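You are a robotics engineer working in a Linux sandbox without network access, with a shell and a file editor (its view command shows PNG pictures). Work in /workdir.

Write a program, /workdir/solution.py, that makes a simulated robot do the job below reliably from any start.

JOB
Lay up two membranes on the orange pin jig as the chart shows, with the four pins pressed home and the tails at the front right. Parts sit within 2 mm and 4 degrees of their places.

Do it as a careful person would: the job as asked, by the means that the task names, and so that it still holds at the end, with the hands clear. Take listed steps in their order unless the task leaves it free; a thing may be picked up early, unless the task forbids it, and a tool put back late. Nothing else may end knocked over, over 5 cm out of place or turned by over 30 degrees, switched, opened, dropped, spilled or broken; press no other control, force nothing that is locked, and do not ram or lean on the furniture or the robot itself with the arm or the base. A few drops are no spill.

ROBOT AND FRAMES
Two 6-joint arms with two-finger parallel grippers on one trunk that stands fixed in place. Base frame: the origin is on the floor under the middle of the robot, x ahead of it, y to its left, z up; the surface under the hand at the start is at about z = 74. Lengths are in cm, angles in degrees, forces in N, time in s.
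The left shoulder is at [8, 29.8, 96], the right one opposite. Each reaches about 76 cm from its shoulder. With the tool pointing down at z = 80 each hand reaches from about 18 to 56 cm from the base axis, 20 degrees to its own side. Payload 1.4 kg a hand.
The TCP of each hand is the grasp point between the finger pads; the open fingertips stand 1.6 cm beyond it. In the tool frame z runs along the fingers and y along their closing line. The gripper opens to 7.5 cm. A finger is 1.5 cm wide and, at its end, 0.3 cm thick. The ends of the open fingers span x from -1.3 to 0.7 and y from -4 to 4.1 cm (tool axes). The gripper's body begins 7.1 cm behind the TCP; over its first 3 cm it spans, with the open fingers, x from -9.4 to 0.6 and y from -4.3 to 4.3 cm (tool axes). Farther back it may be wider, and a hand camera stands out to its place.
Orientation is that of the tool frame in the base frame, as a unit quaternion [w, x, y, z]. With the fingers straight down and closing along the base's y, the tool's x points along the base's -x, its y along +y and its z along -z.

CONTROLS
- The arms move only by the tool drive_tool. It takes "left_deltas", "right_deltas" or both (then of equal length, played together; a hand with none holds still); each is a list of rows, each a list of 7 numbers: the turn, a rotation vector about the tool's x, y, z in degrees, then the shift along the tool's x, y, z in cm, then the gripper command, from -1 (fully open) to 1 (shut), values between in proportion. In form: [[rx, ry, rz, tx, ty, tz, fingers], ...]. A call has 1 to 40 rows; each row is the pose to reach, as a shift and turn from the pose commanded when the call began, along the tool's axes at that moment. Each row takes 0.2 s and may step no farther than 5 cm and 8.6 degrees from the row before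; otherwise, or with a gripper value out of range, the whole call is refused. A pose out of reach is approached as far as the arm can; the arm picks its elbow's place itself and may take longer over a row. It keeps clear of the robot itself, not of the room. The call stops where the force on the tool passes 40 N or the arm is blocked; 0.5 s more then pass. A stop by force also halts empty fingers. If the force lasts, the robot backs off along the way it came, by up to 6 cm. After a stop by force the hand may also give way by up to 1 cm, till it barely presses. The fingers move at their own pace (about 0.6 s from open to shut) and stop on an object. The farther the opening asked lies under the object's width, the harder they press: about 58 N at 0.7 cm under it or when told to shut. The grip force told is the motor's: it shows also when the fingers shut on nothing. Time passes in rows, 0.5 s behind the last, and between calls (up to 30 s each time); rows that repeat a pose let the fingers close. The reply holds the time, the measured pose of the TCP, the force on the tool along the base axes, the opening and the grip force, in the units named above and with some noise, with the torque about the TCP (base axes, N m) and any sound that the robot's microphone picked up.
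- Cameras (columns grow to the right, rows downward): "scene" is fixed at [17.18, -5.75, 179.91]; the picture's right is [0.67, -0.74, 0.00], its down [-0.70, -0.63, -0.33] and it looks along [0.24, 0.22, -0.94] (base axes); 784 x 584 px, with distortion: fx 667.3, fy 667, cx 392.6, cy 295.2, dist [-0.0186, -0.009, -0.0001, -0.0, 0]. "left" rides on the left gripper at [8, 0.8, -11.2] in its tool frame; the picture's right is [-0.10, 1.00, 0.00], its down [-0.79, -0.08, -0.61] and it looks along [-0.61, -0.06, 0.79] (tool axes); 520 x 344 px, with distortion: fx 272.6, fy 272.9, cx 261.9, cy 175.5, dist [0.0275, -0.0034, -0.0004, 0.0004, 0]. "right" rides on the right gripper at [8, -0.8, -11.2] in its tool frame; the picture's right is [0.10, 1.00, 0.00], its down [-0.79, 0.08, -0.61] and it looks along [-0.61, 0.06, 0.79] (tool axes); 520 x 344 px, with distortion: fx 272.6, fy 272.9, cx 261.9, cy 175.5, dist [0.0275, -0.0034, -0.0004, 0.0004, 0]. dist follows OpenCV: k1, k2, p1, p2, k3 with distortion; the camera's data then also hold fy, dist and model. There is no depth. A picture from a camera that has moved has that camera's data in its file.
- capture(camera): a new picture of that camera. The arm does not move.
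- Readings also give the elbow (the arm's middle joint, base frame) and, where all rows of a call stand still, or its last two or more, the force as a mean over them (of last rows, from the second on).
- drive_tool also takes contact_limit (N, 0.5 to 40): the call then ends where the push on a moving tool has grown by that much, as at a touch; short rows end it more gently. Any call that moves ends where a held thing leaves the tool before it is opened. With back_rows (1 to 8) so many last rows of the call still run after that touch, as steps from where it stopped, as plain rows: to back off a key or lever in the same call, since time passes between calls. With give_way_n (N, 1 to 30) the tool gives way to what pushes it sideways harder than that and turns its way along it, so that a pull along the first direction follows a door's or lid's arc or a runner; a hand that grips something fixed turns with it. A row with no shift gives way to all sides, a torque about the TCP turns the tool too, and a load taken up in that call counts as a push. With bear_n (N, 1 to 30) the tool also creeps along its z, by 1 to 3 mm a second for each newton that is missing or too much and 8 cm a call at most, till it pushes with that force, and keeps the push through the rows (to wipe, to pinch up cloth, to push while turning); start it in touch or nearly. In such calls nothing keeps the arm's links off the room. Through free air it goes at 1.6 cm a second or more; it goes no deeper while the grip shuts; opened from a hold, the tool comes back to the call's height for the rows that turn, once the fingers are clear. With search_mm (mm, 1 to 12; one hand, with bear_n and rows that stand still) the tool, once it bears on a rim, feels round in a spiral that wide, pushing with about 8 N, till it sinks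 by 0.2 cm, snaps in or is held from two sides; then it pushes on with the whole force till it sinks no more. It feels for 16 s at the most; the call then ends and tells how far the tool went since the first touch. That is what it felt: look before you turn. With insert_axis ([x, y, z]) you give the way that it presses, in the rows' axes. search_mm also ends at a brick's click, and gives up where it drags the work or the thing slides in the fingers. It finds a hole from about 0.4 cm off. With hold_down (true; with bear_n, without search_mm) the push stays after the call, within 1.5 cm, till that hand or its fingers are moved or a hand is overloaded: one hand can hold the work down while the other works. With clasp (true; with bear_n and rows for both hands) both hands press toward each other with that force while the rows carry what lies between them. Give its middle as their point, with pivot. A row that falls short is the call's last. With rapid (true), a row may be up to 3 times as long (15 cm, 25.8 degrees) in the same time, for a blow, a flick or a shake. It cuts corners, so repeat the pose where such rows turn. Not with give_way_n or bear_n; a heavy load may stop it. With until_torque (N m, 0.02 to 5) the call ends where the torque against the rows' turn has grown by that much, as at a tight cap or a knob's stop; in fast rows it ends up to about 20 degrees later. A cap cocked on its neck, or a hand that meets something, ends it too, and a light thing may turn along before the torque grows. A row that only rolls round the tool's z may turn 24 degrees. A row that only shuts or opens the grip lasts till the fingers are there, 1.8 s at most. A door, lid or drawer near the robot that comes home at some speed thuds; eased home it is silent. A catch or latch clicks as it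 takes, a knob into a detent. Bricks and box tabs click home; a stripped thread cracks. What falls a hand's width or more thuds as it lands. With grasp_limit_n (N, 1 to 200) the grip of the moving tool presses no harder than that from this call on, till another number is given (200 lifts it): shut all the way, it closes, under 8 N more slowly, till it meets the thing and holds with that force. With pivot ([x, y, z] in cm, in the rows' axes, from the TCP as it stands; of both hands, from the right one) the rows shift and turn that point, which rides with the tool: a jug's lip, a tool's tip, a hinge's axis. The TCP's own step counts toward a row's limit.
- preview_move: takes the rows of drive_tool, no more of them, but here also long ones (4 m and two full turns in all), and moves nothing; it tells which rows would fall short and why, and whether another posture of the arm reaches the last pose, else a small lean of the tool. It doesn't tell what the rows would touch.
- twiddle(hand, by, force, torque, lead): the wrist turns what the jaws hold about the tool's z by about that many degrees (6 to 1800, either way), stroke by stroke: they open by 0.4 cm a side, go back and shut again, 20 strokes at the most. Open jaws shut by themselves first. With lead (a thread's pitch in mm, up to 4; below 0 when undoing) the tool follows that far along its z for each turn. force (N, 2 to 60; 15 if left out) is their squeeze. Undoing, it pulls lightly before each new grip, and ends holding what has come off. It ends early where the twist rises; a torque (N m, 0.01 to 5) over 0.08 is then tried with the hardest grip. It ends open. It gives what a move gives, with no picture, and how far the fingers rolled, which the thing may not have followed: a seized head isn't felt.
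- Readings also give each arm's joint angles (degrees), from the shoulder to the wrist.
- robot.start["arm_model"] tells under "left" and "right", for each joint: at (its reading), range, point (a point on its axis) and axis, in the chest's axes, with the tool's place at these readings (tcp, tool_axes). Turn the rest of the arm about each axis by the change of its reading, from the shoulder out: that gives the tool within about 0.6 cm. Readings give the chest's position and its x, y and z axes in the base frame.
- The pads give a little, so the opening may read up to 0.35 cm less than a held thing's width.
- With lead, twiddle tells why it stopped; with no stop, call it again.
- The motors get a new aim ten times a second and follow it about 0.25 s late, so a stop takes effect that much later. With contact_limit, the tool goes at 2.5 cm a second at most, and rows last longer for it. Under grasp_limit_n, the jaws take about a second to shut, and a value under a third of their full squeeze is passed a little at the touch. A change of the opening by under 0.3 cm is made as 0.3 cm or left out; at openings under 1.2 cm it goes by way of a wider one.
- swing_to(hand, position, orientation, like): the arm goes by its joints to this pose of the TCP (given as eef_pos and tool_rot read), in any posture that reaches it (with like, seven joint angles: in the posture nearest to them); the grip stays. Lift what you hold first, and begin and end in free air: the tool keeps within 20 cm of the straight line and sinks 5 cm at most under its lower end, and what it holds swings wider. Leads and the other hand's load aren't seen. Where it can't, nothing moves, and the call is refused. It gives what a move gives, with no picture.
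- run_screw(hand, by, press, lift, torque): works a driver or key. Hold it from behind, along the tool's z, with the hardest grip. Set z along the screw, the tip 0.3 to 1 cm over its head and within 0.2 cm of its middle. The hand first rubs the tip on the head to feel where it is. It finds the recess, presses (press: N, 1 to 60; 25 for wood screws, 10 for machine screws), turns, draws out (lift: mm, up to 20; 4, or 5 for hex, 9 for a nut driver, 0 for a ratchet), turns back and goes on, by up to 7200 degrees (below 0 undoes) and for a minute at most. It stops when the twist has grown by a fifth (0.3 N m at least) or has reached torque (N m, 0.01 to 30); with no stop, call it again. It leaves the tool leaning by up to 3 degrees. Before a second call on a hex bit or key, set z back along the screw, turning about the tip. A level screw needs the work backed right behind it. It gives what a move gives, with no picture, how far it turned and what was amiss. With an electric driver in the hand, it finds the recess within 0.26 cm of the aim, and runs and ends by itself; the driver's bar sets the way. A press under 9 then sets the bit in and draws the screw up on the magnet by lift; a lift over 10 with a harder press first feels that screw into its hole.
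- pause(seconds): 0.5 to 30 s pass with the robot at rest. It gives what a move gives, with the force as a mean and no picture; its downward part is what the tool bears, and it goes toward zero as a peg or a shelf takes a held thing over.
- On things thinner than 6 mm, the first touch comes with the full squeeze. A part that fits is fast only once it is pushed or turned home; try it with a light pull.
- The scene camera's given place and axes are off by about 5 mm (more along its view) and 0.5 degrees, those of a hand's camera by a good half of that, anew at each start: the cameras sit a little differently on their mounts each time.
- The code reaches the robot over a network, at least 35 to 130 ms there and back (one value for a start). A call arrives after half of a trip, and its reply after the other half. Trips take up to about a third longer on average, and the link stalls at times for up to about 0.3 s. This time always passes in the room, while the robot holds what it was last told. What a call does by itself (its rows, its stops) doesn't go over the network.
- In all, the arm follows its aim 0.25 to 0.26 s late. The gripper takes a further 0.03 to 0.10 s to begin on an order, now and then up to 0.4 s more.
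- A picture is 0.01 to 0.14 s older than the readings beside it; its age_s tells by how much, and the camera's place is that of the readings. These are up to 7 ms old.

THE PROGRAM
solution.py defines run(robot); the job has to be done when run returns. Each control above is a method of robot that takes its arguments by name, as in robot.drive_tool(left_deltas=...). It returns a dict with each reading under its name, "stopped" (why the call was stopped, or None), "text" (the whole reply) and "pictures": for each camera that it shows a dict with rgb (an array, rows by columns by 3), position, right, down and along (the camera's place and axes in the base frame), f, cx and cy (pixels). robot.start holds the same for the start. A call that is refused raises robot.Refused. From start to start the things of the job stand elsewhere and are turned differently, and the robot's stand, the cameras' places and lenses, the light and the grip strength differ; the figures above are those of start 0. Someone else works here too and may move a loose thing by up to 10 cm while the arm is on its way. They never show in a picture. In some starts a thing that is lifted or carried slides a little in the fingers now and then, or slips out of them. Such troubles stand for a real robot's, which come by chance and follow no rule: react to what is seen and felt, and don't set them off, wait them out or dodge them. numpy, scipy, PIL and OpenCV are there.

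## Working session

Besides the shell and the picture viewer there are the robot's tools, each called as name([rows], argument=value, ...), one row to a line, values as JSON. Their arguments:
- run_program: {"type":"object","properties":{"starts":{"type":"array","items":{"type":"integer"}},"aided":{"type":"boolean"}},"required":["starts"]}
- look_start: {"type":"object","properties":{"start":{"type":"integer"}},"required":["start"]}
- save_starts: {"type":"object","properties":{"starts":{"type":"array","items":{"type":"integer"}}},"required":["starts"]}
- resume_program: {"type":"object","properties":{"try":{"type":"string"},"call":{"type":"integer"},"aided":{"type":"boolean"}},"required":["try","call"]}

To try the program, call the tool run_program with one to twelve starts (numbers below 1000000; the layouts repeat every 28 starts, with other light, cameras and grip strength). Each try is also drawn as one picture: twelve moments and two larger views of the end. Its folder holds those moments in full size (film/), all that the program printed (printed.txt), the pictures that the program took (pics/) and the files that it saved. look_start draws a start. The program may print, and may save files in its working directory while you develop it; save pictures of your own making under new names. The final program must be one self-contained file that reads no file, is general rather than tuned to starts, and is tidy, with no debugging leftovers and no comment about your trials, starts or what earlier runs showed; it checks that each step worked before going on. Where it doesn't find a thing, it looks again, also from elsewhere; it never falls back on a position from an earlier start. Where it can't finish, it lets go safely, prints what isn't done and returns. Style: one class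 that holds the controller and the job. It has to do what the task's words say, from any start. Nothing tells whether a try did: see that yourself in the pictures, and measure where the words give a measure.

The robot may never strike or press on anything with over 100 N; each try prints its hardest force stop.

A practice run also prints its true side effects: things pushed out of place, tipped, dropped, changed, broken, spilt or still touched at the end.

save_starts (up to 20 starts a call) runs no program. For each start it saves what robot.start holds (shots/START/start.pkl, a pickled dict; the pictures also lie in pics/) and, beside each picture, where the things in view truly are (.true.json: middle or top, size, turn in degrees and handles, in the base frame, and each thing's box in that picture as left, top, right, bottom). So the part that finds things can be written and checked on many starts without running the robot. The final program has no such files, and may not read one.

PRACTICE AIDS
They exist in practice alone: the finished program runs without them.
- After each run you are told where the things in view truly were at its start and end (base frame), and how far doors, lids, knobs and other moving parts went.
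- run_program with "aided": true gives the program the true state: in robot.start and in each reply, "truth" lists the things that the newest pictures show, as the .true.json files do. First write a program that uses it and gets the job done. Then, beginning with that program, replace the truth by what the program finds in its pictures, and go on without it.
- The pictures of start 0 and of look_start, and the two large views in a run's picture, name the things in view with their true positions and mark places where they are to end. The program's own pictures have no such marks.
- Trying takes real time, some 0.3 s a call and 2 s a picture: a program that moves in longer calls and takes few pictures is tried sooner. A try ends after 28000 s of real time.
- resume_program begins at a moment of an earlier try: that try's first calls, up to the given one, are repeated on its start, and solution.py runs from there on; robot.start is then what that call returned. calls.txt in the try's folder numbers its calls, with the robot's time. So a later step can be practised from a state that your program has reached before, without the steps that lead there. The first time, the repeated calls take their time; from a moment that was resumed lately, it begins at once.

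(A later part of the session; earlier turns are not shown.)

```bash
cd /workdir && cat p1_vision.py
```

```text
"""Lay up two keypad membranes on the pin jig.

Lengths are in cm and angles in degrees.  Poses are 4 x 4 matrices.  A part's own frame lies in
its top face: x along it toward the tails, y toward the pin holes, z up.
"""
import itertools
from types import SimpleNamespace

import cv2
import numpy as np
from numpy.linalg import inv, norm
from scipy import fft
from scipy.spatial.transform import Rotation

TABLE_Z = 74.0
PLATE_Z = 75.2                          # top of the jig and of the pin block
REST_Z = 76.05                          # a film on its rest
JIG_YAW, JIG_RADIUS = -90.0, 15.7       # tails to the right; the circle that the jig sweeps as it turns
HALVES = ((-1.2, -4.2), (-1.2, 4.2))    # middles of the two lay-ups on the jig
HOLES = ((-7.9, 1.3), (7.9, 1.3))       # pin holes of a film
PATCHES = ((9.6, 12, -2.5, -0.5), (-10.1, -9.3, 0.6, 1.8), (-10.1, -9.3, -2.2, -1),
           (-4.6, -3.4, -3.8, -3.1))    # dark marks on each half: x from, to, y from, to
SOCKETS = (-5.1, -1.7, 1.7, 5.1)        # pin places along the block
LAYERS = ("green", "white", "clear")
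PIN_DEPTH = 1.0                         # of a pin in the block, or home in its bush
GRIP_WIDTHS = {"pin": 0.8, "block": 4.0, **dict.fromkeys(LAYERS, 5.6)}
EXTENTS = {"jig": (-13, 13, 8.8), "block": (-7, 7, 2), "rest": (-9, 9, 11.8), "pin": (-0.4, 0.4, 0.4),
           "green": (-9, 12.8, 2.8), "white": (-9, 9, 2.8), "clear": (-9, 12.8, 2.8)}   # least x, most x, half width
SOLIDS = {"jig": [(-13, 13, -8.8, 8.8, 0)], "block": [(-7, 7, -2, 2, 0)],      # boxes: x from, to, y from, to, top
          "pin": [(-0.4, 0.4, -0.4, 0.4, 3)], "fallen": [(-1.5, 1.5, -0.4, 0.4, 0.8)],
          "rest": [(-7.5, 7.5, -11.5, 11.5, -1.55)] + [(-6.7, 6.7, y - 1.5, y + 1.5, -0.05) for y in (-9, 0, 9)],
          "white": [(-9, 9, -2.8, 2.8, 0)],
          **dict.fromkeys(("green", "clear"), [(-9, 9, -2.8, 2.8, 0), (9, 12.8, -2.4, -0.6, 0)])}
SEATED_PIN = (-0.4, 0.4, -0.4, 0.4, 2)
RIB_PITCH = 9.0                         # of the films on a rest
OPEN = 7.5
FINGER = np.array([(0.5, 0.87, -1.6), (0.5, 0.25, 1.6), (0.5, 0, 1.6), (-0.72, 0, 1.6), (-3.19, 0, -1.8)])


# ---------------------------------------------------------------- poses

def pose(rotation=None, position=(0, 0, 0)):
    matrix = np.eye(4)
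    if rotation is not None:
        matrix[:3, :3] = rotation
    matrix[:3, 3] = position
    return matrix


def shift(x=0.0, y=0.0, z=0.0):
    return pose(None, (x, y, z))


def turn(x=0.0, y=0.0, z=0.0):
    """The pose turned by this rotation vector."""
    return pose(cv2.Rodrigues(np.radians([x, y, z]))[0])


def level(x, y, z, yaw):
    return shift(x, y, z) @ turn(z=yaw)


def rotation_vector(matrix):
    return Rotation.from_matrix(matrix[:3, :3]).as_rotvec(degrees=True)


def yaw_of(matrix):
    return float(np.degrees(np.arctan2(matrix[1, 0], matrix[0, 0])))


def tilt_of(matrix):
    return float(np.degrees(np.arccos(np.clip(matrix[2, 2], -1, 1))))


def wrap(angle):
    return (angle + 180) % 360 - 180


def apply(matrix, points):
    return np.asarray(points, float) @ matrix[:3, :3].T + matrix[:3, 3]


def upright(matrix):
    """The nearest proper rotation."""
    left, _, right = np.linalg.svd(matrix)
    return left @ right


def footprint(kind, margin=0.0):
    """The corners of a part."""
    low, high, half = np.array(EXTENTS[kind]) + (-margin, margin, margin)
    return np.array([(low, -half, 0), (high, -half, 0), (high, half, 0), (low, half, 0)])


def covers(kind, points, margin=0.0):
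    """Whether points (x, y, ... in a part's frame) lie over or under that part."""
    low, high, half = EXTENTS[kind]
    return (points[0] > low - margin) & (points[0] < high + margin) & (abs(points[1]) < half + margin)


def distance(first, second):
    """How far apart two poses are, seen from above."""
    return float(norm(first[:2, 3] - second[:2, 3]))


def flattened(frame, height=None):
    return level(*frame[:2, 3], frame[2, 3] if height is None else height, yaw_of(frame))


def laid_pose(kind, index):
    """Where a film belongs on a half, in the jig's frame."""
    return shift(*HALVES[index], 0.08 * (LAYERS.index(kind) + 1))


def holes_off(frame):
    """How far the holes of a film at this pose, in the frame of its place, lie beside and above their bushes."""
    holes = np.c_[HOLES, (0, 0)]
    miss = apply(frame, holes) - holes
    return SimpleNamespace(aside=norm(miss[:, :2], axis=1).max(), lower=miss[:, 2].min(), upper=miss[:, 2].max())


def pushed_jig(frame, spot, way):
    """Where the jig comes to lie when a spot of it is pushed along `way`."""
    step = way / 4
    for _ in range(4):
        sideways = frame[:2, :2] @ (-spot[1, 3], spot[0, 3])
        spin = sideways @ step / ((0.9 * JIG_RADIUS) ** 2 + sideways @ sideways)
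        frame = shift(*(step - spin * sideways)) @ frame @ turn(z=np.degrees(spin))
    return frame


# ---------------------------------------------------------------- edge models of the parts
# A model is a table of edge points: x, y, z, the level normal toward the brighter side, and a group.

OUTLINE, DOTS, MARKS, LAID = 0, 1, 2, 3


def circle_edges(x, y, radius, bright, group, count=6):
    angle = (np.arange(count) + 0.5) * 2 * np.pi / count
    out = np.c_[np.cos(angle), np.sin(angle)]
    return np.c_[[x, y] + radius * out, np.zeros(count), -out if bright else out, np.full(count, group)]


def line_edges(start, end, group, step=0.6):
    """An edge that has its brighter side on the left."""
    start, end = np.array(start, float), np.array(end, float)
    length = norm(end - start)
    count = max(2, round(length / step))
    along = (end - start) / length
    points = start + np.outer((np.arange(count) + 0.5) / count, end - start)
    return np.c_[points, np.tile([0, -along[1], along[0], group], (count, 1))]


def box_edges(x0, x1, y0, y1, bright, group, step=0.6):
    corners = [(x0, y0), (x1, y0), (x1, y1), (x0, y1)][::1 if bright else -1]
    return np.vstack([line_edges(corners[i - 1], corners[i], group, step) for i in range(4)])


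def dot_edges(x, y, radius, bright):
    return np.vstack([circle_edges(x + 1.9 * i, y + 1.7 * j, radius, bright, DOTS)
                      for i in range(-3, 4) for j in (-1, 0, 1)])


def film_model(kind):
    sides = [((-8.7, -2.8), (8.3, -2.8)), ((8.7, 2.8), (-8.7, 2.8)), ((-9, 2.5), (-9, -2.5))]
    if kind == "white":
        sides += [((9, -2.3), (9, 2.5))]
    else:
        sides += [((9, -0.4), (9, 2.5)), ((9.2, -2.4), (12.7, -2.4)), ((12.7, -0.6), (9.2, -0.6)),
                  ((12.8, -2.3), (12.8, -0.7))]
    parts = [line_edges(a, b, OUTLINE) for a, b in sides]
    parts += [dot_edges(0, 0, 0.4, False) if kind == "white" else dot_edges(0, 0, 0.27, True)]
    parts += [circle_edges(x, y, 0.6, False, MARKS, 16) for x, y in HOLES]
    return np.vstack(parts)


def jig_model():
    parts = [line_edges((-12.5, -8.8), (12.5, -8.8), OUTLINE), line_edges((12.5, 8.8), (-12.5, 8.8), OUTLINE)]
    for low, high in ((-8.4, -4.4), (-1.3, 4.0), (7.1, 8.4)):
        parts += [line_edges((13, low), (13, high), OUTLINE, 0.4), line_edges((-13, high), (-13, low), OUTLINE, 0.4)]
    for x, y in HALVES:
        parts += [dot_edges(x, y, 0.23, False)]
        parts += [box_edges(x + x0, x + x1, y + y0, y + y1, False, MARKS, 0.35) for x0, x1, y0, y1 in PATCHES]
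    return np.vstack(parts)


def block_models(eye):
    """The block as seen from `eye`: each side that faces it may show best at its top or at its foot."""
    def toward(edges):
        return ((eye[:2] - edges[:, :2]) * edges[:, 3:5]).sum(1) / norm(eye[:2] - edges[:, :2], axis=1)

    top, rims = MODELS["block"], np.vstack([circle_edges(x, 0, 0.45, False, DOTS, 16) for x in SOCKETS])
    end, side = ((toward(top) < 0) & (abs(top[:, axis]) > 0.5) for axis in (3, 4))
    return [np.vstack([top + np.outer(low, (0, 0, TABLE_Z - PLATE_Z, 0, 0, 0)), rims[toward(rims) > 0.3]])
            for low in (0 * end, end, side, end | side)]


def laid_edges(kind, index):
    """The outline and dots of a film that is laid on a half of the jig."""
    model = MODELS[kind][(MODELS[kind][:, 5] != MARKS) & (MODELS[kind][:, 0] < 9.1)]
    return np.c_[apply(laid_pose(kind, index), model[:, :3]), model[:, 3:5], np.full(len(model), LAID)]


MODELS = {"jig": jig_model(), "block": box_edges(-7, 7, -2, 2, True, OUTLINE, 0.35),
          **{kind: film_model(kind) for kind in LAYERS}}


# ---------------------------------------------------------------- pictures

BRIGHTNESS = np.float32([0.2, 0.7, 0.1])


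def make_view(picture):
    """A picture with its lens, its camera's pose as read, and its colour gradients."""
    rgb = np.asarray(picture["rgb"])[..., :3].astype(np.float32)
    smooth = cv2.GaussianBlur(rgb, (0, 0), 0.7)
    grey = smooth @ BRIGHTNESS
    scale = 1 / (8 * (cv2.GaussianBlur(grey, (0, 0), 3)[..., None] + 25))
    axes = np.array([picture["right"], picture["down"], picture["along"]], float).T
    dist = np.zeros(5) if picture.get("dist") is None else np.array(picture["dist"], float)
    return SimpleNamespace(
        rgb=rgb, grey=grey, pose=pose(upright(axes), picture["position"]), dist=dist,
        focal=np.array([picture["f"], picture.get("fy", picture["f"])]),
        centre=np.array([picture["cx"], picture["cy"]]), hidden=np.zeros(grey.shape, np.uint8),
        gradients=(cv2.Sobel(smooth, -1, 1, 0) * scale, cv2.Sobel(smooth, -1, 0, 1) * scale))


def project(view, points):
    """Pixels of points that are given in the camera's frame."""
    depth = np.maximum(points[..., 2], 0.1)
    x, y = np.clip(points[..., 0] / depth, -1.8, 1.8), np.clip(points[..., 1] / depth, -1.8, 1.8)
    k1, k2, p1, p2, _ = view.dist
    r2 = x * x + y * y
    gain = 1 + r2 * (k1 + k2 * r2)
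    bent = np.stack([x * gain + 2 * p1 * x * y + p2 * (r2 + 2 * x * x),
                     y * gain + 2 * p2 * x * y + p1 * (r2 + 2 * y * y)], -1)
    return bent * view.focal + view.centre


def rays(view, pixels):
    """Directions in the camera's frame, with z = 1."""
    lens = np.array([[view.focal[0], 0, view.centre[0]], [0, view.focal[1], view.centre[1]], [0, 0, 1]])
    flat = cv2.undistortPoints(np.asarray(pixels, float).reshape(-1, 1, 2), lens, view.dist)[:, 0]
    return np.c_[flat, np.ones(len(flat))]


def sample(image, pixels):
    pixels = np.asarray(pixels, np.float32)
    grid = pixels if pixels.ndim == 3 else pixels[None]
    values = cv2.remap(image, grid[..., 0], grid[..., 1], cv2.INTER_LINEAR, borderMode=cv2.BORDER_REPLICATE)
    return values if pixels.ndim == 3 else values[0]


def in_sight(view, pixels, margin=2):
    rows, columns = view.grey.shape
    inside = ((pixels >= margin) & (pixels <= (columns - 1 - margin, rows - 1 - margin))).all(-1)
    return inside & (sample(view.hidden, pixels) == 0)


def hide(view, frame, points, margin=3):
    """Mark the outline of these points (of a frame given in the camera's) as hidden."""
    hull = cv2.convexHull(np.round(project(view, apply(frame, points))).astype(np.int32))
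    cv2.fillConvexPoly(view.hidden, hull, 255)
    cv2.polylines(view.hidden, [hull], True, 255, 2 * margin + 1)


def hide_fingers(view, tool, width):
    for side in (-1, 1):
        for piece in (((0.5, 0, 1.6), (0.5, 0.25, 1.6), (-0.6, 0, 1.6), (0.5, 0.85, -1.6), (-9.4, 0, -7.1)),
                      ((0.5, 0, -1.6), (0.5, 0.85, -1.6), (0.5, 2.4, -5), (0.5, 2.7, -6.3), (0.5, 2.4, -9),
                       (-9.4, 0, -7.1))):
            hide(view, tool, [(x, side * (width / 2 + y), z) for x, y, z in piece])
    hide(view, tool, [(0.5, y, z) for y in (-4.5, 4.5) for z in (-6.3, -9.5)])


def plane_pixels(view, plane, half, density):
    """Pixels of a square grid in a plane (given in the camera's frame)."""
    xs, ys = (np.arange(-round(h * density), round(h * density) + 1) / density for h in half)
    x, y = np.meshgrid(xs, ys)
    return project(view, apply(plane, np.dstack([x, y, 0 * x])))


def colours_at(view, frame, points):
    """The colours at those of the points that can be seen."""
    pixels = project(view, apply(frame, points))
    return sample(view.rgb, pixels)[in_sight(view, pixels)] + 5


def edge_matches(view, points, across, reach, signed):
    """For each edge point: its pixel, its normal, and how far along that the picture's edge lies."""
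    pixels = project(view, points)
    steps = project(view, points + 0.05 * across[0]) - pixels
    tangent = project(view, points + 0.05 * across[1]) - pixels
    normal = tangent[:, ::-1] * (1, -1) / (norm(tangent, axis=1)[:, None] + 1e-9)
    per_cm = (steps * normal).sum(1) / 0.05
    normal *= np.sign(per_cm)[:, None]
    span = np.maximum(reach * abs(per_cm), 2.0)
    places = np.linspace(-1, 1, 25)
    line = pixels[:, None] + (span[:, None] * places)[..., None] * normal[:, None]
    right, down = (sample(gradient, line) for gradient in view.gradients)
    change = right * normal[:, :1, None] + down * normal[:, 1:, None]
    rise = np.sqrt((change ** 2).mean(-1)) * np.where(signed[:, None], np.sign(change @ BRIGHTNESS), 1)
    middle, steepest = rise[:, 1:-1], np.sqrt((right ** 2 + down ** 2).mean(-1))[:, 1:-1]
    peak = (middle >= rise[:, :-2]) & (middle > rise[:, 2:]) & (middle > 0.7 * steepest)
    merit = peak * np.sqrt(np.maximum(middle, 0)) * np.exp(-places[1:-1] ** 2)
    best, rows = merit.argmax(1), np.arange(len(points))
    before, at, after = rise[rows, best], rise[rows, best + 1], rise[rows, best + 2]
    fine = (after - before) / np.maximum(2 * (2 * at - before - after), 1e-9)
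    offset = (places[best + 1] + np.clip(fine, -0.5, 0.5) * (places[1] - places[0])) * span
    strength = np.where(peak[rows, best], at, 0)
    return pixels, normal, offset, strength, span


def track(view, frame, model, doubt=(1.5, 1.5, 5, 1, 1, 0.5), signed=True):
    """Fit a model's pose (in the camera's frame) to the edges near it.

    `doubt` tells how far the given pose may be off: three turns, then three shifts.  Unless
    `signed`, either side of an outline or dot may be the brighter one."""
    points, outward, groups = model[:, :3], np.c_[model[:, 3:5], np.zeros(len(model))], model[:, 5]
    sideways = np.cross([0, 0, 1], outward)
    stiffness = np.diag(1 / np.r_[np.radians(doubt[:3]), doubt[3:]] ** 2)
    signed = (groups == MARKS) | (signed & (groups != LAID))
    moved = np.zeros(6)
    for reach in (0.6, 0.4, 0.25, 0.15, 0.15):
        across = (outward @ frame[:3, :3].T, sideways @ frame[:3, :3].T)
        pixels, normal, offset, strength, span = edge_matches(view, apply(frame, points), across, reach, signed)
        seen = in_sight(view, pixels)
        found = seen & (strength > 0.008)
        if found.sum() < 10:
            return None
        inside = apply(frame, points[found])
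        pull = normal[found] * view.focal / inside[:, 2:]
        slope = np.c_[pull, -(pull * inside[:, :2]).sum(1) / inside[:, 2]] @ frame[:3, :3]
        jacobian = np.c_[np.cross(points[found], slope), slope]
        trust = np.clip(strength[found] / 0.03, 0, 1) / 0.5 ** 2
        step, weight = np.zeros(6), trust
        for softness in (0.8, 0.4, 0.25, 0.18):
            miss = offset[found] - jacobian @ step
            weight = trust / (1 + (miss / (softness * span[found])) ** 2) ** 2
            information = jacobian.T @ (weight[:, None] * jacobian)
            step = np.linalg.solve(information + stiffness, jacobian.T @ (weight * offset[found]) - stiffness @ moved)
        moved += step
        frame = frame @ pose(cv2.Rodrigues(step[:3])[0], step[3:])
    hit = found & (abs(offset) < 1.0)
    share = [hit[groups == group].sum() / max(1, seen[groups == group].sum()) for group in (OUTLINE, DOTS, MARKS, LAID)]
    worth = np.where(groups == MARKS, 2, 1)
    return SimpleNamespace(frame=frame, hit=hit, seen=seen, share=share, fit=hit.sum() / seen.sum(), shown=seen.mean(),
                           score=float(worth @ (2.3 * hit - 1.3 * seen)))


def best_fit(fits):
    return max(filter(None, fits), key=lambda fit: fit.score, default=None)


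def search(view, planes, kind, model, radius, yaws, count=8, density=4):
    """The best few rough poses of a part in these planes, within `radius` (x, y) of their origins."""
    half = np.array(radius, float) + norm(model[:, :2], axis=1).max() + 1
    middle = np.round(half * density).astype(int)
    shape = [fft.next_fast_len(2 * n + 1) for n in middle[::-1]]
    low = middle - np.round(np.array(radius) * density).astype(int)
    window = (slice(low[1], 2 * middle[1] - low[1] + 1), slice(low[0], 2 * middle[0] - low[0] + 1))
    waves = np.add.outer(fft.fftfreq(shape[0]) ** 2, fft.fftfreq(shape[1]) ** 2)
    blur = np.exp(-2 * (np.pi * 0.7) ** 2 * waves).astype(np.float32) / len(model)
    templates = []
    for spin in np.exp(1j * np.radians(yaws)):
        places = (model[:, 0] + 1j * model[:, 1]) * spin * density
        template = np.zeros(shape, np.complex64)
        np.add.at(template, (np.round(places.imag).astype(int), np.round(places.real).astype(int)),
                  (model[:, 3] + 1j * model[:, 4]) * spin)
        templates.append(blur * np.conj(fft.fft2(template)))
    results = []
    for plane in planes:
        pixels = plane_pixels(view, plane, middle / density, 2 * density)
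        grey = cv2.GaussianBlur(np.log(sample(view.grey, pixels) + 25), (0, 0), 1.2)[::2, ::2]
        field = (cv2.Sobel(grey, -1, 1, 0) + 1j * cv2.Sobel(grey, -1, 0, 1)) / 8
        field *= in_sight(view, pixels[::2, ::2]) / (abs(field) + 0.03)
        spectrum = fft.fft2(field.astype(np.complex64), shape)
        scores = np.array([fft.ifft2(spectrum * template).real[window] for template in templates])
        for _ in range(2 * count):
            index, row, column = np.unravel_index(scores.argmax(), scores.shape)
            frame = plane @ level(*((low + (column, row) - middle) / density), 0, yaws[index])
            alike, gap = abs(wrap(np.array(yaws) - yaws[index])) < 15, density
            if kind_fits(view, frame, kind):
                results.append((float(scores[index, row, column]), frame))
            else:
                alike, gap = slice(None), 3 * density
            scores[alike, max(0, row - gap):row + gap + 1, max(0, column - gap):column + gap + 1] = -1
    return [frame for _, frame in sorted(results, key=lambda result: -result[0])[:count + len(planes) // 3]]


def kind_fits(view, frame, kind):
    """Whether the colour of a fitted part is that of its kind; glare may whiten much of it."""
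    if kind == "block":
        points = [(x, y, 0) for x in np.linspace(-6.4, 6.4, 9) for y in (-1.5, 1.5)]
    elif kind == "jig":
        points = [(x, y, 0) for x in np.linspace(-12, 12, 13) for y in (-8.3, 0, 8)]
    else:
        points = [(x, y, 0) for x in np.arange(-6.65, 7, 1.9) for y in (-2.45, -0.85, 0.85, 2.45)]
    red, green, blue = colours_at(view, frame, points).T
    if len(red) < 4:
        return False
    if kind == "jig":
        return np.percentile(red / np.maximum(green, blue), 70) > 1.25
    if kind == "block":
        return np.median(green / red) < 1.3 and np.median(red / blue) < 1.35 and np.median(green) > 80
    return (np.percentile(green ** 2 / (red * blue), 70) > 1.45) == (kind == "green")


def tab_is_missing(view, frame):
    """Whether the picture lacks the blue tab where a clear film at this pose would have it."""
    _, green, blue = colours_at(view, frame, [(x, y, 0) for x in (11.7, 12.1, 12.5) for y in (-2, -1.5, -1)]).T
    return len(blue) > 4 and np.percentile(blue / green, 70) < 1.12


def find(view, kind, near, radius, yaws, model, spread=0, steady=False):
    """The best fit of a part within `radius` of a pose (base frame), or None.

    With a `spread`, planes that are tilted by so many degrees, and higher and lower ones, are tried too.
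    `steady` tells that the pose stems from a picture taken close by, and deserves more trust."""
    expected = inv(view.pose) @ near
    planes = [expected @ shift(z=1.4 * up) @ turn(spread * x, spread * y)
              for x, y, up in itertools.product((0, -1, 1) if spread else (0,), repeat=3)]
    lean, height = (spread, 1.5) if spread else (1.5, 0.3 if steady else 0.6)
    doubt, fits = (lean, lean, 8, 2, 2, height), []
    for frame in search(view, planes, kind, model, radius, yaws) + [expected]:
        for edges in block_models(inv(frame)[:3, 3]) if kind == "block" else [model]:
            fit = track(view, frame, edges, doubt)
            fit = track(view, fit.frame, edges, doubt) if fit and fit.fit > 0.3 else None
            if fit and kind_fits(view, fit.frame, kind):
                moved = inv(expected) @ fit.frame
                aside = norm(moved[:2, 3])
                fit.score -= (tilt_of(moved) / lean) ** 2 + (moved[2, 3] / height) ** 2 + 8 * (moved[0, 0] < 0)
                fit.score -= 4 * min(aside, 3) + 14 * steady * min(aside / 0.45, 1) ** 2
                fits += [fit] if tilt_of(moved) < 8 + 2 * spread else []
    return best_fit(fits)


def find_fingers(view, width):
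    """The tool's pose in the camera's frame, as the open fingers' outlines show it; or None."""
    tips, edges = apply(view.tool, (0, 0, 1.6)), []
    for side in (-1, 1):
        corners = apply(view.tool, FINGER * (1, side, 1) + (0, side * width / 2, 0))
        for start, end, count in zip(corners, corners[1:], (12, 3, 6, 10)):
            along = end[:2] / end[2] - start[:2] / start[2]
            across = np.r_[side * along[::-1] * (1, -1) / norm(along), OUTLINE]
            points = start - tips + np.outer((np.arange(count) + 0.5) / count, end - start)
            edges.append(np.c_[points, np.tile(across, (count, 1))])
    fits = [track(view, shift(*tips) @ shift(x, y), np.vstack(edges), (0.3, 0.3, 0.5, 0.5, 0.5, 0.6), signed=False)
            for x in (0, -0.35, 0.35) for y in (0, -0.25, 0.25)]
    fit = best_fit(fits)
    return shift(*(fit.frame[:3, 3] - tips)) @ view.tool if fit and fit.fit > 0.7 else None


def unlike_ground(view):
    """For each pixel, from 0 to 1, how unlike the green table or orange jig around it is; thin lines don't count."""
    red, green, blue = np.moveaxis(np.log(cv2.GaussianBlur(view.rgb, (0, 0), 0.5) + 10), 2, 0)

    def rise(values, ground, usual):
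        weight = np.float32(ground & (view.hidden == 0))
        total, count = (cv2.GaussianBlur(image, (0, 0), 16) for image in (weight * (values - usual), weight))
        return values - usual - total / (count + 0.001)

    jig, table = red - green > 0.4, red - green < -0.1
    unlike_table = np.maximum(rise(red, table, 4.0) / 0.7, rise(red - green, table, -0.4) / 0.3)
    unlike_jig = np.minimum(rise(blue - red, jig, -1.1) / 0.23, 2.5 + 5 * rise(green, jig, 4.0))
    unlike = np.clip(np.minimum(unlike_jig, unlike_table), 0, 1)
    return cv2.morphologyEx(unlike, cv2.MORPH_OPEN, cv2.getStructuringElement(cv2.MORPH_ELLIPSE, (5, 5)))


def pin_scores(view, inner, outer, middles, axis):
    """How well pins at these middles, pointing along `axis`, fill the map `inner` and spare the map `outer`."""
    ray = middles - view.pose[:3, 3]
    ray /= norm(ray, axis=1)[:, None]
    side = np.cross(axis, ray)
    side /= norm(side, axis=1)[:, None] + 1e-9
    onward = np.cross(ray, side)
    heels = middles - 1.5 * axis - 0.4 * abs(ray @ axis)[:, None] * onward

    def mean(image, start, places):
        along, across, beyond = np.array(places).T[..., None, None]
        pixels = project(view, apply(inv(view.pose), start + along * axis + across * side + beyond * onward))
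        return np.where(in_sight(view, pixels), sample(image, pixels), 0.3).mean(0)

    body = mean(inner, middles, [(along, across, 0) for along in (-1.4, -0.8, -0.1, 0.6) for across in (-0.3, 0, 0.3)]
                + [(1, 0, 0), (1.2, 0, 0), (1.4, 0, 0)])
    flanks = [mean(outer, middles, [(along, 0.58 * sign, 0) for along in (-1.4, -0.7, 0, 0.7)] + [(1.4, 0.4 * sign, 0)])
              for sign in (-1, 1)]
    ends = mean(outer, heels, [(0, 0, -0.15), (0, 0, -0.35)]) + mean(outer, middles, [(1.5, 0, 0.2), (1.5, 0, 0.4)])
    return body - 0.6 * np.maximum(*flanks) - 0.25 * ends


def find_pins(view, spots, clutter):
    """The likeliest standing pin and fallen pin on a grid of spots: for each, how well it shows and its pose.

    A pin's frame lies on the ground under its middle; a fallen pin points along x.  `clutter` masks
    marks in the picture that are not to count against a pin beside them."""
    unlike = unlike_ground(view)
    inner, outer = (np.where(clutter, np.minimum(unlike, most), unlike) for most in (0.7, 0.2))
    fine = np.array(list(itertools.product(np.arange(-6, 7) / 20, np.arange(-6, 7) / 20, (0,))))

    def best(spots, yaws, height):
        axes = [turn(z=yaw)[:3, 0] for yaw in yaws] if len(yaws) > 1 else [np.array([0, 0, 1])]
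        scores = np.array([pin_scores(view, inner, outer, spots + (0, 0, height), axis) for axis in axes])
        which, where = np.unravel_index(scores.argmax(), scores.shape)
        return scores.max(), level(*spots[where], yaws[which])

    found = {}
    for kind, height, yaws, turns in (("pin", 1.5, [0], [0]),
                                      ("fallen", 0.4, range(0, 360, 12), np.r_[-8:9:2, 172:189:2])):
        pixels = project(view, apply(inv(view.pose), spots + (0, 0, 1.4 * height)))
        values = (sample(inner, pixels) * in_sight(view, pixels)).ravel()
        likely = np.argsort(-values)[:np.clip((values > 0.4).sum(), 1, 8000)]
        rough = best(spots.reshape(-1, 3)[likely], yaws, height)[1]
        found[kind] = best(rough[:3, 3] + fine, yaw_of(rough) + np.array(turns), height)
    return found
```

```bash
cd /workdir && cat p2_arm.py && sed -n 1,430p p3_job.py
```

```text
# ---------------------------------------------------------------- the arms

DOWN = turn(y=180)      # fingers straight down, the camera toward -x


def arm_geometry(model, chest):
    """Link lengths and joint ranges of one arm, from its model."""
    used = [0, 1, 3, 4, 5, 6]
    base, shoulder, elbow, wrist, _, roll = np.array(model["point"], float)[used]
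    axes, reading = np.array(model["axis"], float)[used], np.array(model["at"], float)[used]
    tool = pose(upright(np.array(model["tool_axes"], float).T), model["tcp"])
    side = np.array(model["point"], float)[5]
    centre = roll + axes[5] * ((side - roll) @ axes[5])
    upper, fore = elbow - shoulder, wrist - elbow
    bend = np.degrees(np.arccos(upper @ fore / norm(upper) / norm(fore)))
    return SimpleNamespace(
        base=np.r_[base[:2], shoulder[2]] + chest, sign=np.sign(axes[0][2]), shoulder=norm((shoulder - base)[:2]),
        upper=norm(upper), fore=norm(fore), kink=reading[2] - bend, drop=norm(centre - wrist),
        centre=apply(inv(tool), centre), ranges=np.array(model["range"], float)[used])


def wrist_pose(heading, pitch, sideways, roll):
    return turn(z=heading) @ turn(y=-pitch) @ turn(x=sideways) @ DOWN @ turn(z=roll)


def wrist_angles(arm, tool):
    """The angles that `wrist_pose` takes for this tool pose."""
    centre = apply(tool, arm.centre) - arm.base
    heading = np.degrees(np.arctan2(centre[1], centre[0]))
    local = turn(z=-heading) @ tool
    pitch, sideways = np.degrees([np.arctan2(local[0, 2], -local[2, 2]), np.arcsin(np.clip(local[1, 2], -1, 1))])
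    return np.array([heading, pitch, sideways, yaw_of(wrist_pose(0, pitch, sideways, 0).T @ local)])


def joints_for(arm, tool):
    """Joint angles for a tool pose, and the slack to the nearest limit: degrees, or 3.5 a cm of reach."""
    centre = apply(tool, arm.centre) - arm.base
    heading, pitch, sideways, roll = wrist_angles(arm, tool)
    pitch = np.radians(pitch)
    out = norm(centre[:2]) - arm.shoulder - arm.drop * np.sin(pitch)
    up = centre[2] + arm.drop * np.cos(pitch)
    cosine = (out ** 2 + up ** 2 - arm.upper ** 2 - arm.fore ** 2) / (2 * arm.upper * arm.fore)
    bend = np.arccos(np.clip(cosine, -1, 1))
    lean = np.degrees(np.arctan2(out, up) - np.arctan2(arm.fore * np.sin(bend), arm.upper + arm.fore * np.cos(bend)))
    elbow = np.degrees(bend) + arm.kink
    angles = np.array([arm.sign * heading, lean, elbow, 180 - lean - elbow - np.degrees(pitch),
                       90 - arm.sign * sideways, arm.sign * roll])
    stretch = 3.5 * (arm.upper + arm.fore - 0.2 - np.hypot(out, up))
    return angles, min(stretch, (angles - arm.ranges[:, 0]).min(), (arm.ranges[:, 1] - angles).min())


def poses_between(arm, start, end, step):
    """Tool poses along a straight line, turning the way that the wrist allows."""
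    first, last = wrist_angles(arm, start), wrist_angles(arm, end)
    swing = abs(last - first) @ (0, 1, 1, 0) + abs((last - first) @ (1, 0, 0, -1))
    count = max(1, int(np.ceil(max(norm(end[:3, 3] - start[:3, 3]) / step, swing / 7))))
    return [pose(wrist_pose(*(first + share * (last - first)))[:3, :3], (start + share * (end - start))[:3, 3])
            for share in np.arange(1, count + 1) / count]


def bearing(arm, frame):
    """The direction from the shoulder to a pose, measured in that pose's frame."""
    out = frame[:2, 3] - arm.base[:2]
    return np.degrees(np.arctan2(out[1], out[0])) - yaw_of(frame)


def grip_pose(x, z, heading, pitch=0.0, roll=0.0):
    """A tool pose whose fingertips stand at (x, 0, z) of a part.

    The camera looks along `heading`; a positive `pitch` points the fingers that way too, and
    `roll` leans the tool about the part's x."""
    return shift(x, 0, z) @ turn(x=roll) @ turn(z=heading) @ turn(y=-pitch) @ DOWN @ shift(z=-1.6)


def dip(tool):
    """How far the fingertips reach under z = 0, at the opening that holds a film."""
    return -apply(tool, [(x, y, 1.6) for x in (-0.7, 0.5) for y in (-3, 3)])[:, 2].min()


def finger_points(width):
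    """Points all over the lower ends of both fingers."""
    sections = ((1.6, 0.72, 0.25), (0.8, 1.3, 0.4), (-0.6, 2.3, 0.7))       # z, how far back, how thick
    return np.array([(x, side * (width / 2 + y), z) for z, back, thick in sections
                     for x in (0.5, -back / 3, -back) for y in (0, thick) for side in (-1, 1)])


def body_points():
    """Points along the edges that come lowest when a hand with a narrow opening leans far over."""
    edges = ((-4, 1.8, -1), (-6, 2.2, -2.4), (-8, 3, -3.9), (-9.4, 4.3, -4.9), (8, 2.5, -9), (10.4, 2.5, -10.5))
    return np.array([(x, y, z) for x, half, z in edges for y in np.linspace(-half, half, 5)])


def hand_points(width):
    """The outermost points of a hand: fingertips, finger slides and camera."""
    half = width / 2
    return np.array([(x, side * y, z) for side in (-1, 1) for x, y, z in (
        (0, half + 0.3, 1.6), (0.5, half + 2.7, -6.3), (-9.4, max(half + 2.7, 4.3), -7.1), (10.4, 2.5, -10.5))])


# ---------------------------------------------------------------- the job

TRAVEL_Z, CARRY_Z = 81.9, 78.7          # the lowest point of an empty and of a loaded hand between places
BODY_X, BODY_Z = 16.7, 86.0             # the hands keep ahead of the trunk, or above it
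FILM_SQUEEZE, PIN_SQUEEZE, FULL_SQUEEZE = 10, 25, 200
TOUCH, REST_PUSH, PIN_PUSH = 5, 18, 28
FILM_GAP, PIN_GAP = 7.0, 2.6            # openings of the fingers round a film and a pin
NUDGE = 4.3                             # how far the jig or a rest is pulled to bring it within reach
BUSHES = [shift(*half) @ shift(*hole) for half in HALVES[::-1] for hole in HOLES]
CLEAN_SPOTS = [shift(-1.2, y) for y in (1.3, -3, -6, 5)]            # on the jig, away from its marks and bushes
FOOT = shift(-1.5, 0, 0.4) @ turn(y=90)                             # of a fallen pin, with z toward its point
TRIES = 12
LEANS = sorted((abs(roll) / 3 + 2 * abs(pitch), roll, pitch)        # of a film over its pins: cost, roll, pitch
               for roll in (0, 5, -5, 10, -10, 15, -15) for pitch in (0, 3, -3))
FILM_GRIPS = sorted((abs(x) / 3 + (depth < 0.8) + abs(pitch) / 10 + abs(roll) / 2, x, depth, heading, pitch, roll)
                    for x in (0, -2.5, 2.5, -5, 5) for depth in (0.55, 0.85) for heading in (0, 180)
                    for pitch in (0, 10, 20, 28, -10, -20) for roll in (0, 5, -5, 10, -10))
FILM_POINTS = np.array([(x, y, 0) for x in np.linspace(-9, 9, 13) for y in (-2.8, -1.9, 0, 1.9, 2.8)])


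class MembraneJob:
    """Drives both arms by what their cameras see, sets the pins and lays up the films."""

    def __init__(self, robot):
        self.robot, self.state = robot, robot.start
        chest = np.array(robot.start["chest position"], float)
        self.hands = [SimpleNamespace(name=name, side=side, arm=arm_geometry(robot.start["arm_model"][name], chest),
                                      error=np.eye(4), gauged=False, parked=False, width=OPEN, load=None, mounts=[],
                                      watched=None)
                      for name, side in (("left", 1), ("right", -1))]
        for hand in self.hands:
            hand.mount = inv(make_view(robot.start["pictures"][hand.name]).pose) @ self.reading(hand)
            hand.lens = self.see(hand, robot.start)
        self.parts = []
        self.front, self.wall = 30.0, 42.0      # between these x there is table, with nothing tall on it
        self.sockets = list(SOCKETS)    # those that may still hold a pin
        self.lost = None                # where a pin has left the hand
        self.pins = []                  # the bushes whose pins are home
        self.laid = [0, 0]              # how many films lie on each half
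        self.seat = None                # the block's pose in the jig's frame, while it stands there

    # ------------------------------------------------------------ moving

    def reading(self, hand):
        w, x, y, z = self.state[hand.name + "_tool_rot"]
        return pose(Rotation.from_quat([x, y, z, w]).as_matrix(), self.state[hand.name + "_eef_pos"])

    def opening(self, hand):
        return self.state[hand.name + "_width"]

    def tool(self, hand):
        """Where the tool is: its reading, less the error that the camera has shown."""
        read = self.reading(hand)
        return pose(hand.error[:3, :3] @ read[:3, :3], read[:3, 3] + hand.error[:3, 3])

    @staticmethod
    def aim(hand, goal):
        """The reading at which the tool is at `goal`."""
        return pose(hand.error[:3, :3].T @ goal[:3, :3], goal[:3, 3] - hand.error[:3, 3])

    def slack(self, hand, goal, width):
        """Positive where the arm can take this pose, clear of the trunk; in degrees, roughly."""
        aim = self.aim(hand, goal)
        points = apply(aim, hand_points(width))
        gap = np.maximum(points[:, 0] - BODY_X, np.minimum(points[:, 2] - BODY_Z, points[:, 0] - 11)).min()
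        return min(joints_for(hand.arm, aim)[1], 10 * gap)

    def overhang(self, points):
        """How far each point lies beyond the free space in front of the chart."""
        return points[:, 0] - self.wall - 0.35 * (points[:, 2] - TABLE_Z)

    def strain(self, hand, goals, width):
        """The cost of working at these poses: none with room to spare, endless beyond the arm's limits."""
        slack = min(self.slack(hand, goal, width) for goal in goals)
        points = apply(goals[0], hand_points(width))
        clear = (self.overhang(points) < 0) | (points[:, 2] < TABLE_Z + 5)
        aside = self.known("jig") and abs(goals[0][1, 3] - self.known("jig")[0].frame[1, 3]) > 24
        return max(0, 13 - slack) ** 2 / 25 if slack > 1 and (aside or clear.all()) else np.inf

    def clearance(self, points, margin=0.0, but=None):
        """How high each point is above what lies under it.  Things count as wider by the margin."""
        solids = [(part.frame, box) for part in self.parts if part is not but for box in SOLIDS[part.kind]]
        solids += [(frame, SEATED_PIN) for frame in self.seated_pins()]
        frames, boxes = (np.array(column) for column in zip(*solids))
        x, y, z = ((points - frames[:, None, :3, 3]) @ frames[:, :3, :3]).T
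        x0, x1, y0, y1, top = boxes.T
        over = (x > x0 - margin) & (x < x1 + margin) & (y > y0 - margin) & (y < y1 + margin)
        return np.minimum(np.where(over, z - top, np.inf).min(1), points[:, 2] - TABLE_Z)

    def room(self, tool, width, margin, but=None):
        """How far the fingers could sink from this pose."""
        return self.clearance(apply(tool, finger_points(width)), margin, but).min()

    def within_reach(self, hand, goal, spare=1):
        """The pose itself, or else the nearest one at its height that the arm can take."""
        out = goal[:2, 3] - hand.arm.base[:2]
        for step in sorted(np.arange(-30, 12, 0.75), key=abs):
            moved = shift(*(step * out / norm(out))) @ goal
            if self.slack(hand, moved, hand.width) > spare:
                return moved
        return goal

    def drive(self, hand, goal=None, width=None, step=3.5, wait=0, **options):
        """Move in a straight line; then `wait` rows stand still."""
        hand.width = hand.width if width is None else width
        hand.parked = False
        start = self.reading(hand)
        path = poses_between(hand.arm, start, start if goal is None else self.aim(hand, goal), step)
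        rows = [[*rotation_vector(move).tolist(), *move[:3, 3].tolist(), 1 - 2 * hand.width / OPEN]
                for move in inv(start) @ path[:22]]
        self.state = self.robot.drive_tool(**{hand.name + "_deltas": rows + rows[-1:] * wait}, **options)
        if hand.load and not self.holds(hand, hand.load.kind):
            self.note("slipped", hand.load.kind, self.opening(hand), self.tool(hand)[:3, 3])
            self.unload(hand)
        elif len(path) > len(rows) and not self.state["stopped"] and "out of reach" not in self.state["text"]:
            self.drive(hand, goal, step=step, wait=wait, **options)

    def press(self, hand, force, goal=None, **options):
        """Bear straight down with this force, standing still or on the way to `goal`."""
        downward = self.tool(hand)[:3, :3].T @ (0, 0, -1)
        self.drive(hand, goal, step=0.5, bear_n=force, insert_axis=downward.tolist(), **options)

    def shut_on_ground(self, hand, squeeze):
        """Shut the fingers with their tips sliding over what is under them."""
        self.press(hand, TOUCH, wait=6)
        self.press(hand, TOUCH, width=0, wait=6, grasp_limit_n=squeeze)

    def holds(self, hand, kind):
        """Whether a part of this kind is between the shut fingers."""
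        return -0.5 < self.opening(hand) - GRIP_WIDTHS[kind] < 0.7

    def unload(self, hand):
        """Note that the load has left the hand, and where."""
        load, hand.load = hand.load, None
        last = self.tool(hand) @ load.frame
        if load.kind in LAYERS:
            self.add(load.kind, flattened(last, PLATE_Z), loose=True)
        elif load.kind == "block":
            self.add("block", flattened(last, (load.origin @ load.frame)[2, 3]))
        else:
            self.lost = shift(*last[:2, 3], PLATE_Z)

    def travel(self, hand, goal, width=None):
        """Go to a pose, above everything that lies on the table and in front of the chart."""
        for other in self.hands:
            if other is not hand and not other.parked and goal[1, 3] * hand.side < 40:
                self.park(other)
        start, load, hand.watched = self.tool(hand), hand.load, None
        outline, floor = hand_points(OPEN), TRAVEL_Z
        if load:
            underside = load.frame @ shift(z=(TABLE_Z - PLATE_Z) * (load.kind == "block"))
            outline = np.vstack([hand_points(hand.width), apply(underside, footprint(load.kind))])
            floor, width = CARRY_Z, None

        def lift(poses, back):
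            points = np.vstack([apply(tool, outline) for tool in poses])
            return shift(-back * max(0.0, self.overhang(points).max() + 1), 0, max(0.0, floor - points[:, 2].min()))

        way = [lift([end], False) @ end for end in (start, goal)]
        if distance(start, goal) > 12 or norm(rotation_vector(inv(start) @ goal)) > 25:
            ends = [self.within_reach(hand, lift([end], True) @ end) for end in way]
            ends = lift(poses_between(hand.arm, *ends, 4), True) @ ends
            tightest = min(poses_between(hand.arm, *ends, 4), key=lambda tool: self.slack(hand, tool, hand.width))
            detour = [self.within_reach(hand, tightest, 4)] * bool(self.slack(hand, tightest, hand.width) < 0)
            way[1:1] = [ends[0], *detour, ends[1]]
        for count, point in enumerate(way + [goal]):
            point = self.within_reach(hand, point)
            move = inv(self.tool(hand)) @ point
            if hand.load is load and (norm(move[:3, 3]) > 0.8 or norm(rotation_vector(move)) > 3):
                self.drive(hand, point, width if count else None)
        if width is not None and abs(self.opening(hand) - width) > 0.3:
            self.drive(hand, width=width, wait=1)

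    def rise(self, hand, height):
        self.drive(hand, shift(z=height) @ self.tool(hand), step=1.0)

    def let_go(self, hand, width):
        if hand.load:
            self.unload(hand)
        self.drive(hand, width=width, wait=2)
        self.rise(hand, 3)

    def put_down(self, hand):
        """Set the load down at its resting place; a pin's is given in the jig's frame, and found by touch."""
        def over(height):
            return shift(z=height) @ (self.part("jig").frame if is_pin else np.eye(4)) @ hand.load.origin

        is_pin = hand.load and hand.load.kind == "pin"
        if hand.load:
            self.rise(hand, 1)
        if hand.load:
            self.travel(hand, over(5))
        for height in (2, 0.7 if is_pin else 0.1):
            if hand.load:
                self.gauge(hand, self.see(hand))
                self.drive(hand, over(height), step=0.6, wait=1)
        if hand.load and is_pin:
            self.press(hand, TOUCH, wait=8)
            self.note("set down", (self.tool(hand) @ hand.load.frame)[:3, 3] if hand.load else 0, (self.tool(hand) @ hand.load.frame)[:3, 2] if hand.load else 0, self.state[hand.name + "_force"], self.state[hand.name + "_wrist_torque"])
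        if hand.load:
            self.let_go(hand, min(OPEN, self.opening(hand) + 1.5))

    def park(self, hand):
        if not hand.parked:
            self.travel(hand, shift(25, 45 * hand.side, 98) @ DOWN)
            hand.parked = True

    # ------------------------------------------------------------ looking

    def see(self, hand, reply=None):
        """A picture of a hand's camera.  The first few with open fingers show how it sits on its mount."""
        view = make_view((reply or self.robot.capture(camera=hand.name))["pictures"][hand.name])
        view.tool = hand.mount
        if len(hand.mounts) < 5 and not hand.load and self.opening(hand) > FILM_GAP - 0.2:
            mount = find_fingers(view, self.opening(hand))
            if mount is not None:
                hand.mounts.append(mount[:3, 3])
                view.tool = hand.mount = pose(mount[:3, :3], np.median(hand.mounts, axis=0))
        view.pose = self.tool(hand) @ inv(view.tool)
        hide_fingers(view, view.tool, self.opening(hand))
        if hand.load and hand.load.kind in LAYERS:
            self.measure_load(hand.load, view)
        return view

    def measure_load(self, load, view):
        """See whether the held film has slid in the fingers, and hide it in the picture."""
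        fits = []
        for tip, sink in ((0, 0), (0, -0.5), (5, 0), (-5, 0), (10, 0), (-10, 0), (17, 0), (-17, 0)):
            tipped = shift(z=1.1) @ turn(y=tip) @ shift(z=-1.1)
            fit = track(view, view.tool @ tipped @ load.frame @ shift(z=sink), MODELS[load.kind],
                        (2, 4, 1, 0.4, 0.15, 0.4), signed=False)
            if fit and fit.fit > 0.5:
                fit.score -= abs(tip) + 6 * abs(sink)
                fits.append(fit)
        fit = best_fit(fits)
        self.note("load", load.kind, *(("fit %.2f" % fit.fit, np.array(fit.share), (inv(view.tool @ load.frame) @ fit.frame)[:3, 3], rotation_vector(inv(view.tool @ load.frame) @ fit.frame)) if fit else ("not seen",)))
        if fit:
            load.frame = inv(view.tool) @ fit.frame
        hide(view, view.tool @ load.frame, MODELS[load.kind][:, :3])

    def add(self, kind, frame, loose=False):
        self.parts.append(SimpleNamespace(kind=kind, frame=frame, loose=loose, rest=None, moved=0.0, misses=0))
        return self.parts[-1]

    def forget(self, part):
        self.parts = [other for other in self.parts if other is not part]

    def known(self, *kinds):
        return [part for part in self.parts if part.kind in kinds]

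    def rest_near(self, film):
        return next((rest for rest in self.known("rest") if distance(rest.frame, film.frame) < 21), None)

    def films_on(self, rest):
        return [film for film in self.known(*LAYERS) if film.rest is rest and not film.loose]

    def lacking(self, kind):
        """How many parts of this kind the job still needs and has not found."""
        if kind in LAYERS:
            held = sum(hand.load.kind == kind for hand in self.hands if hand.load)
            return sum(count <= LAYERS.index(kind) for count in self.laid) - len(self.known(kind)) - held
        return 1 - len(self.known(kind)) - (kind == "block" and self.seat is not None)

    def survey(self, view, middle, radius, spread=0):
        """Note the parts in a picture that have not been found yet."""
        for part in self.known("jig", "block", *LAYERS):
            hide(view, inv(view.pose) @ part.frame, footprint(part.kind, 1))
        for kind in ("jig", "white", "green", "clear", "block"):
            height = REST_Z if kind in LAYERS else PLATE_Z
            while self.lacking(kind) > 0:
                fit = find(view, kind, level(*middle, height, 0), radius, np.arange(-180, 180, 4.0),
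                           self.model_of(kind, np.array([0, 0, 100])), spread)
                self.note("survey", kind, fit and (round(fit.fit, 2), round(fit.shown, 2), (view.pose @ fit.frame)[:3, 3], yaw_of(view.pose @ fit.frame)))
                if not fit or (min(fit.fit, fit.shown) < 0.8 if kind == "block" else fit.fit < 0.62 or fit.shown < 0.5):
                    break
                self.add(kind, flattened(view.pose @ fit.frame, height), kind in LAYERS and bool(self.known("rest")))
                hide(view, fit.frame, footprint(kind))

    def look_around(self, *kinds):
        """Look with the scene camera, then with the hands, till the parts of these kinds are found."""
        for hand in self.hands:
            self.park(hand)
        self.survey(make_view(self.robot.capture(camera="scene")["pictures"]["scene"]), (46, 10), (30, 60))
        for x, y, side in [(x, y, side) for y in (8, 38) for side in (1, -1) for x in (26, 38)]:
            if all(self.lacking(kind) <= 0 for kind in kinds):
                return
            hand = self.hands[side < 0]
            self.travel(hand, shift(x, side * y, 98) @ DOWN, OPEN)
            self.survey(self.see(hand), (x + 10, side * y), (22, 28), 4)
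        lost = [kind for kind in kinds if self.lacking(kind) > 0]
        if lost:
            raise RuntimeError("could not find: " + ", ".join(lost))

    def part(self, kind):
        if not self.known(kind):
            self.look_around(kind)
        return self.known(kind)[0]

    def model_of(self, kind, eye):
        """The edges of a part as seen from `eye`; on the jig, laid films take the place of what they cover."""
        model = MODELS[kind]
        for height in (0, 0.6, 1.2) if kind == "jig" and self.seat is not None else ():
            sight = model[:, :3] + (eye - model[:, :3]) * height / eye[2]
            model = model[~covers("block", apply(inv(self.seat), sight).T, 0.5)]
        for index, (x, y) in enumerate(HALVES if kind == "jig" else ()):
            if self.laid[index]:
                covered = (abs(model[:, 1] - y) < 3.0) & (model[:, 0] - x > -9.1) & (model[:, 5] != OUTLINE)
                model = np.vstack([model[~covered], laid_edges(LAYERS[min(self.laid[index], 2) - 1], index)])
        return model

    def hide_twins(self, view, film):
        """Hide the other films of a film's kind, laid or not."""
        twins = [other.frame for other in self.known(film.kind) if other is not film]
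        twins += [jig.frame @ laid_pose(film.kind, index) for jig in self.known("jig")
                  for index, count in enumerate(self.laid) if count > LAYERS.index(film.kind)]
        for frame in twins:
            hide(view, inv(view.pose) @ frame, footprint(film.kind))

    def measure(self, hand, part, view=None):
        """Find a part with a hand's camera.  The tilt and height of the jig or block show the arm's error."""
        view = view or self.see(hand)
        if part.kind in ("pin", "fallen"):
            return self.measure_pin(hand, part, view)
        yaws = np.arange(-44, 45, 4.0)
        if part.kind in LAYERS or (part.kind == "jig" and not self.pins):
            yaws = np.r_[yaws, yaws + 180]
        if part.loose:
            self.hide_twins(view, part)
        fit, model = None, self.model_of(part.kind, (inv(part.frame) @ view.pose)[:3, 3])
        steady = hand.watched is part
        for spread in (0, 5, 10) if part.loose else (0, 5):
            if not fit or fit.fit < 0.85:
                fit = best_fit([fit, find(view, part.kind, part.frame, (12, 12), yaws, model, spread, steady)])
        if not fit or fit.fit < 0.55 or fit.hit.sum() < 30:
            self.note("measure failed", hand.name, part.kind, fit and (fit.fit, fit.hit.sum()))
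            return False
        seen, tcp = view.pose @ fit.frame, self.tool(hand)[:3, 3]
        found = flattened(seen, part.frame[2, 3])
        if part.kind in LAYERS:
            correction = np.eye(4)
        elif tilt_of(seen) > 4 + 25 * (fit.fit - 0.6):
            self.note("measure failed by tilt", hand.name, part.kind, fit.fit, tilt_of(seen))
            return False
        elif not hand.gauged and distance(found, part.frame) < 5 and abs(yaw_of(inv(found) @ part.frame)) < 9:
            correction = part.frame @ inv(seen)
        else:
            correction = shift(*tcp) @ pose((found @ inv(seen))[:3, :3]) @ shift(*-tcp)
            correction[2, 3] += (found - correction @ seen)[2, 3]
        self.note("measure", hand.name, part.kind, "fit %.2f n %d" % (fit.fit, fit.hit.sum()), np.array(fit.share), "tilt %.1f" % tilt_of(seen), "d", apply(correction, tcp) - tcp, "moved", (inv(part.frame) @ correction @ seen)[:3, 3], "%.1f" % yaw_of(inv(part.frame) @ correction @ seen), "at", (correction @ seen)[:3, 3], "%.0f" % yaw_of(correction @ seen))
        hand.error = pose(correction[:3, :3] @ hand.error[:3, :3], hand.error[:3, 3] + apply(correction, tcp) - tcp)
        hand.gauged, hand.watched, part.frame = True, part, correction @ seen
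        view.pose = self.tool(hand) @ inv(view.tool)
        if part.rest and not part.loose:
            part.loose = fit.shown > 0.7 and (tilt_of(part.frame) > 8 or abs(part.frame[2, 3] - REST_Z) > 1.2)
            if not part.loose:
                self.follow(part)
        if part.kind == "jig":
            self.wall = max(self.wall, part.frame[0, 3] + EXTENTS["jig"][2] + 2)
        return True

    def follow(self, film):
        """A film on its rest shows where the rest and the other films on it are."""
        rest = film.rest
        if (inv(rest.frame @ film.rib) @ film.frame)[0, 0] < 0:
            film.rib = film.rib @ turn(z=180)
        rest.frame = flattened(film.frame) @ inv(film.rib)
        for other in self.films_on(rest):
            other.frame = other.frame if other is film else rest.frame @ other.rib

    def shows(self, hand, tool, part):
        """Whether a hand's camera has enough of a part in its picture when the tool is at this pose."""
        points = apply(hand.mount @ inv(tool) @ part.frame, MODELS[part.kind][:, :3])
        return in_sight(hand.lens, project(hand.lens, points)).sum() > 80

    def gauge(self, hand, view):
        """Learn the arm's error here from the jig or the block, where the picture shows enough of one."""
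        for part in self.known("jig", "block"):
            if self.shows(hand, self.tool(hand), part) and self.measure(hand, part, view):
                return

    def view_of(self, hand, frame, aside, height):
        """A picture of a place from this height, with the camera turned aside by so much."""
        above = flattened(frame) @ turn(z=bearing(hand.arm, frame)) @ shift(-2)
        self.travel(hand, self.within_reach(hand, above @ grip_pose(0, height, aside, 10), 14), OPEN)
        return self.see(hand)

    def look_at(self, hand, part):
        """Measure a part from a good height and give the picture; forget the part if it is not there."""
        for aside, height in ((0, 12), (35, 15), (-35, 15)):
            view = self.view_of(hand, part.frame, aside, height)
            if self.measure(hand, part, view):
                return view
        self.forget(part)
        if part.kind == "jig":
            hand.error, hand.gauged = np.eye(4), False
        return None

    def nearer_hand(self, frame):
        return min(self.hands, key=lambda hand: distance(frame, shift(*hand.arm.base)))

    def approach(self, hand, part, grip, width):
        """Lower the empty hand to `grip` (a pose in the part's frame), or onto what the part lies on.

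        Gives up where the part is not where the grip was planned for."""
        planned, gap = part.frame, np.inf
        self.travel(hand, shift(z=7) @ part.frame @ grip, width)
        for count, height in enumerate((2.2, 0, 0, 0, 0)):
            if not self.measure(hand, part):
                self.look_at(hand, part)
                return False
            moved, goal = inv(planned) @ part.frame, part.frame @ grip
            if norm(moved[:2, 3]) > 2.5 or norm(rotation_vector(moved)) > 9 or self.slack(hand, goal, width) < -1:
                return False
            miss, last_gap = inv(goal) @ self.tool(hand), gap
            gap, aside = (self.tool(hand) - goal)[2, 3], distance(self.tool(hand), goal)
            blocked = count > 2 and gap > max(0.25, last_gap - 0.15)
            if (abs(gap) < 0.2 and aside < 0.2 and norm(rotation_vector(miss)) < 1.5) or blocked or count == 4:
                break
            self.drive(hand, shift(z=height) @ goal, step=1.5, wait=1, **({"contact_limit": 18} if part.loose else {}))
        self.note("approached", count, "%.2f %.2f" % (gap, aside), rotation_vector(miss), blocked, self.state[hand.name + "_force"])
        return aside < 0.5 and gap < 0.7

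    # ------------------------------------------------------------ sliding things over the table

    def overlap(self, part, frame):
        """The area that a part at this pose, with a margin, shares with the other things that stand on the table."""
        corners = np.float32(apply(frame, footprint(part.kind, 0.7))[:, :2])
        return sum(cv2.intersectConvexConvex(corners, np.float32(apply(other.frame, footprint(other.kind))[:, :2]))[0]
```

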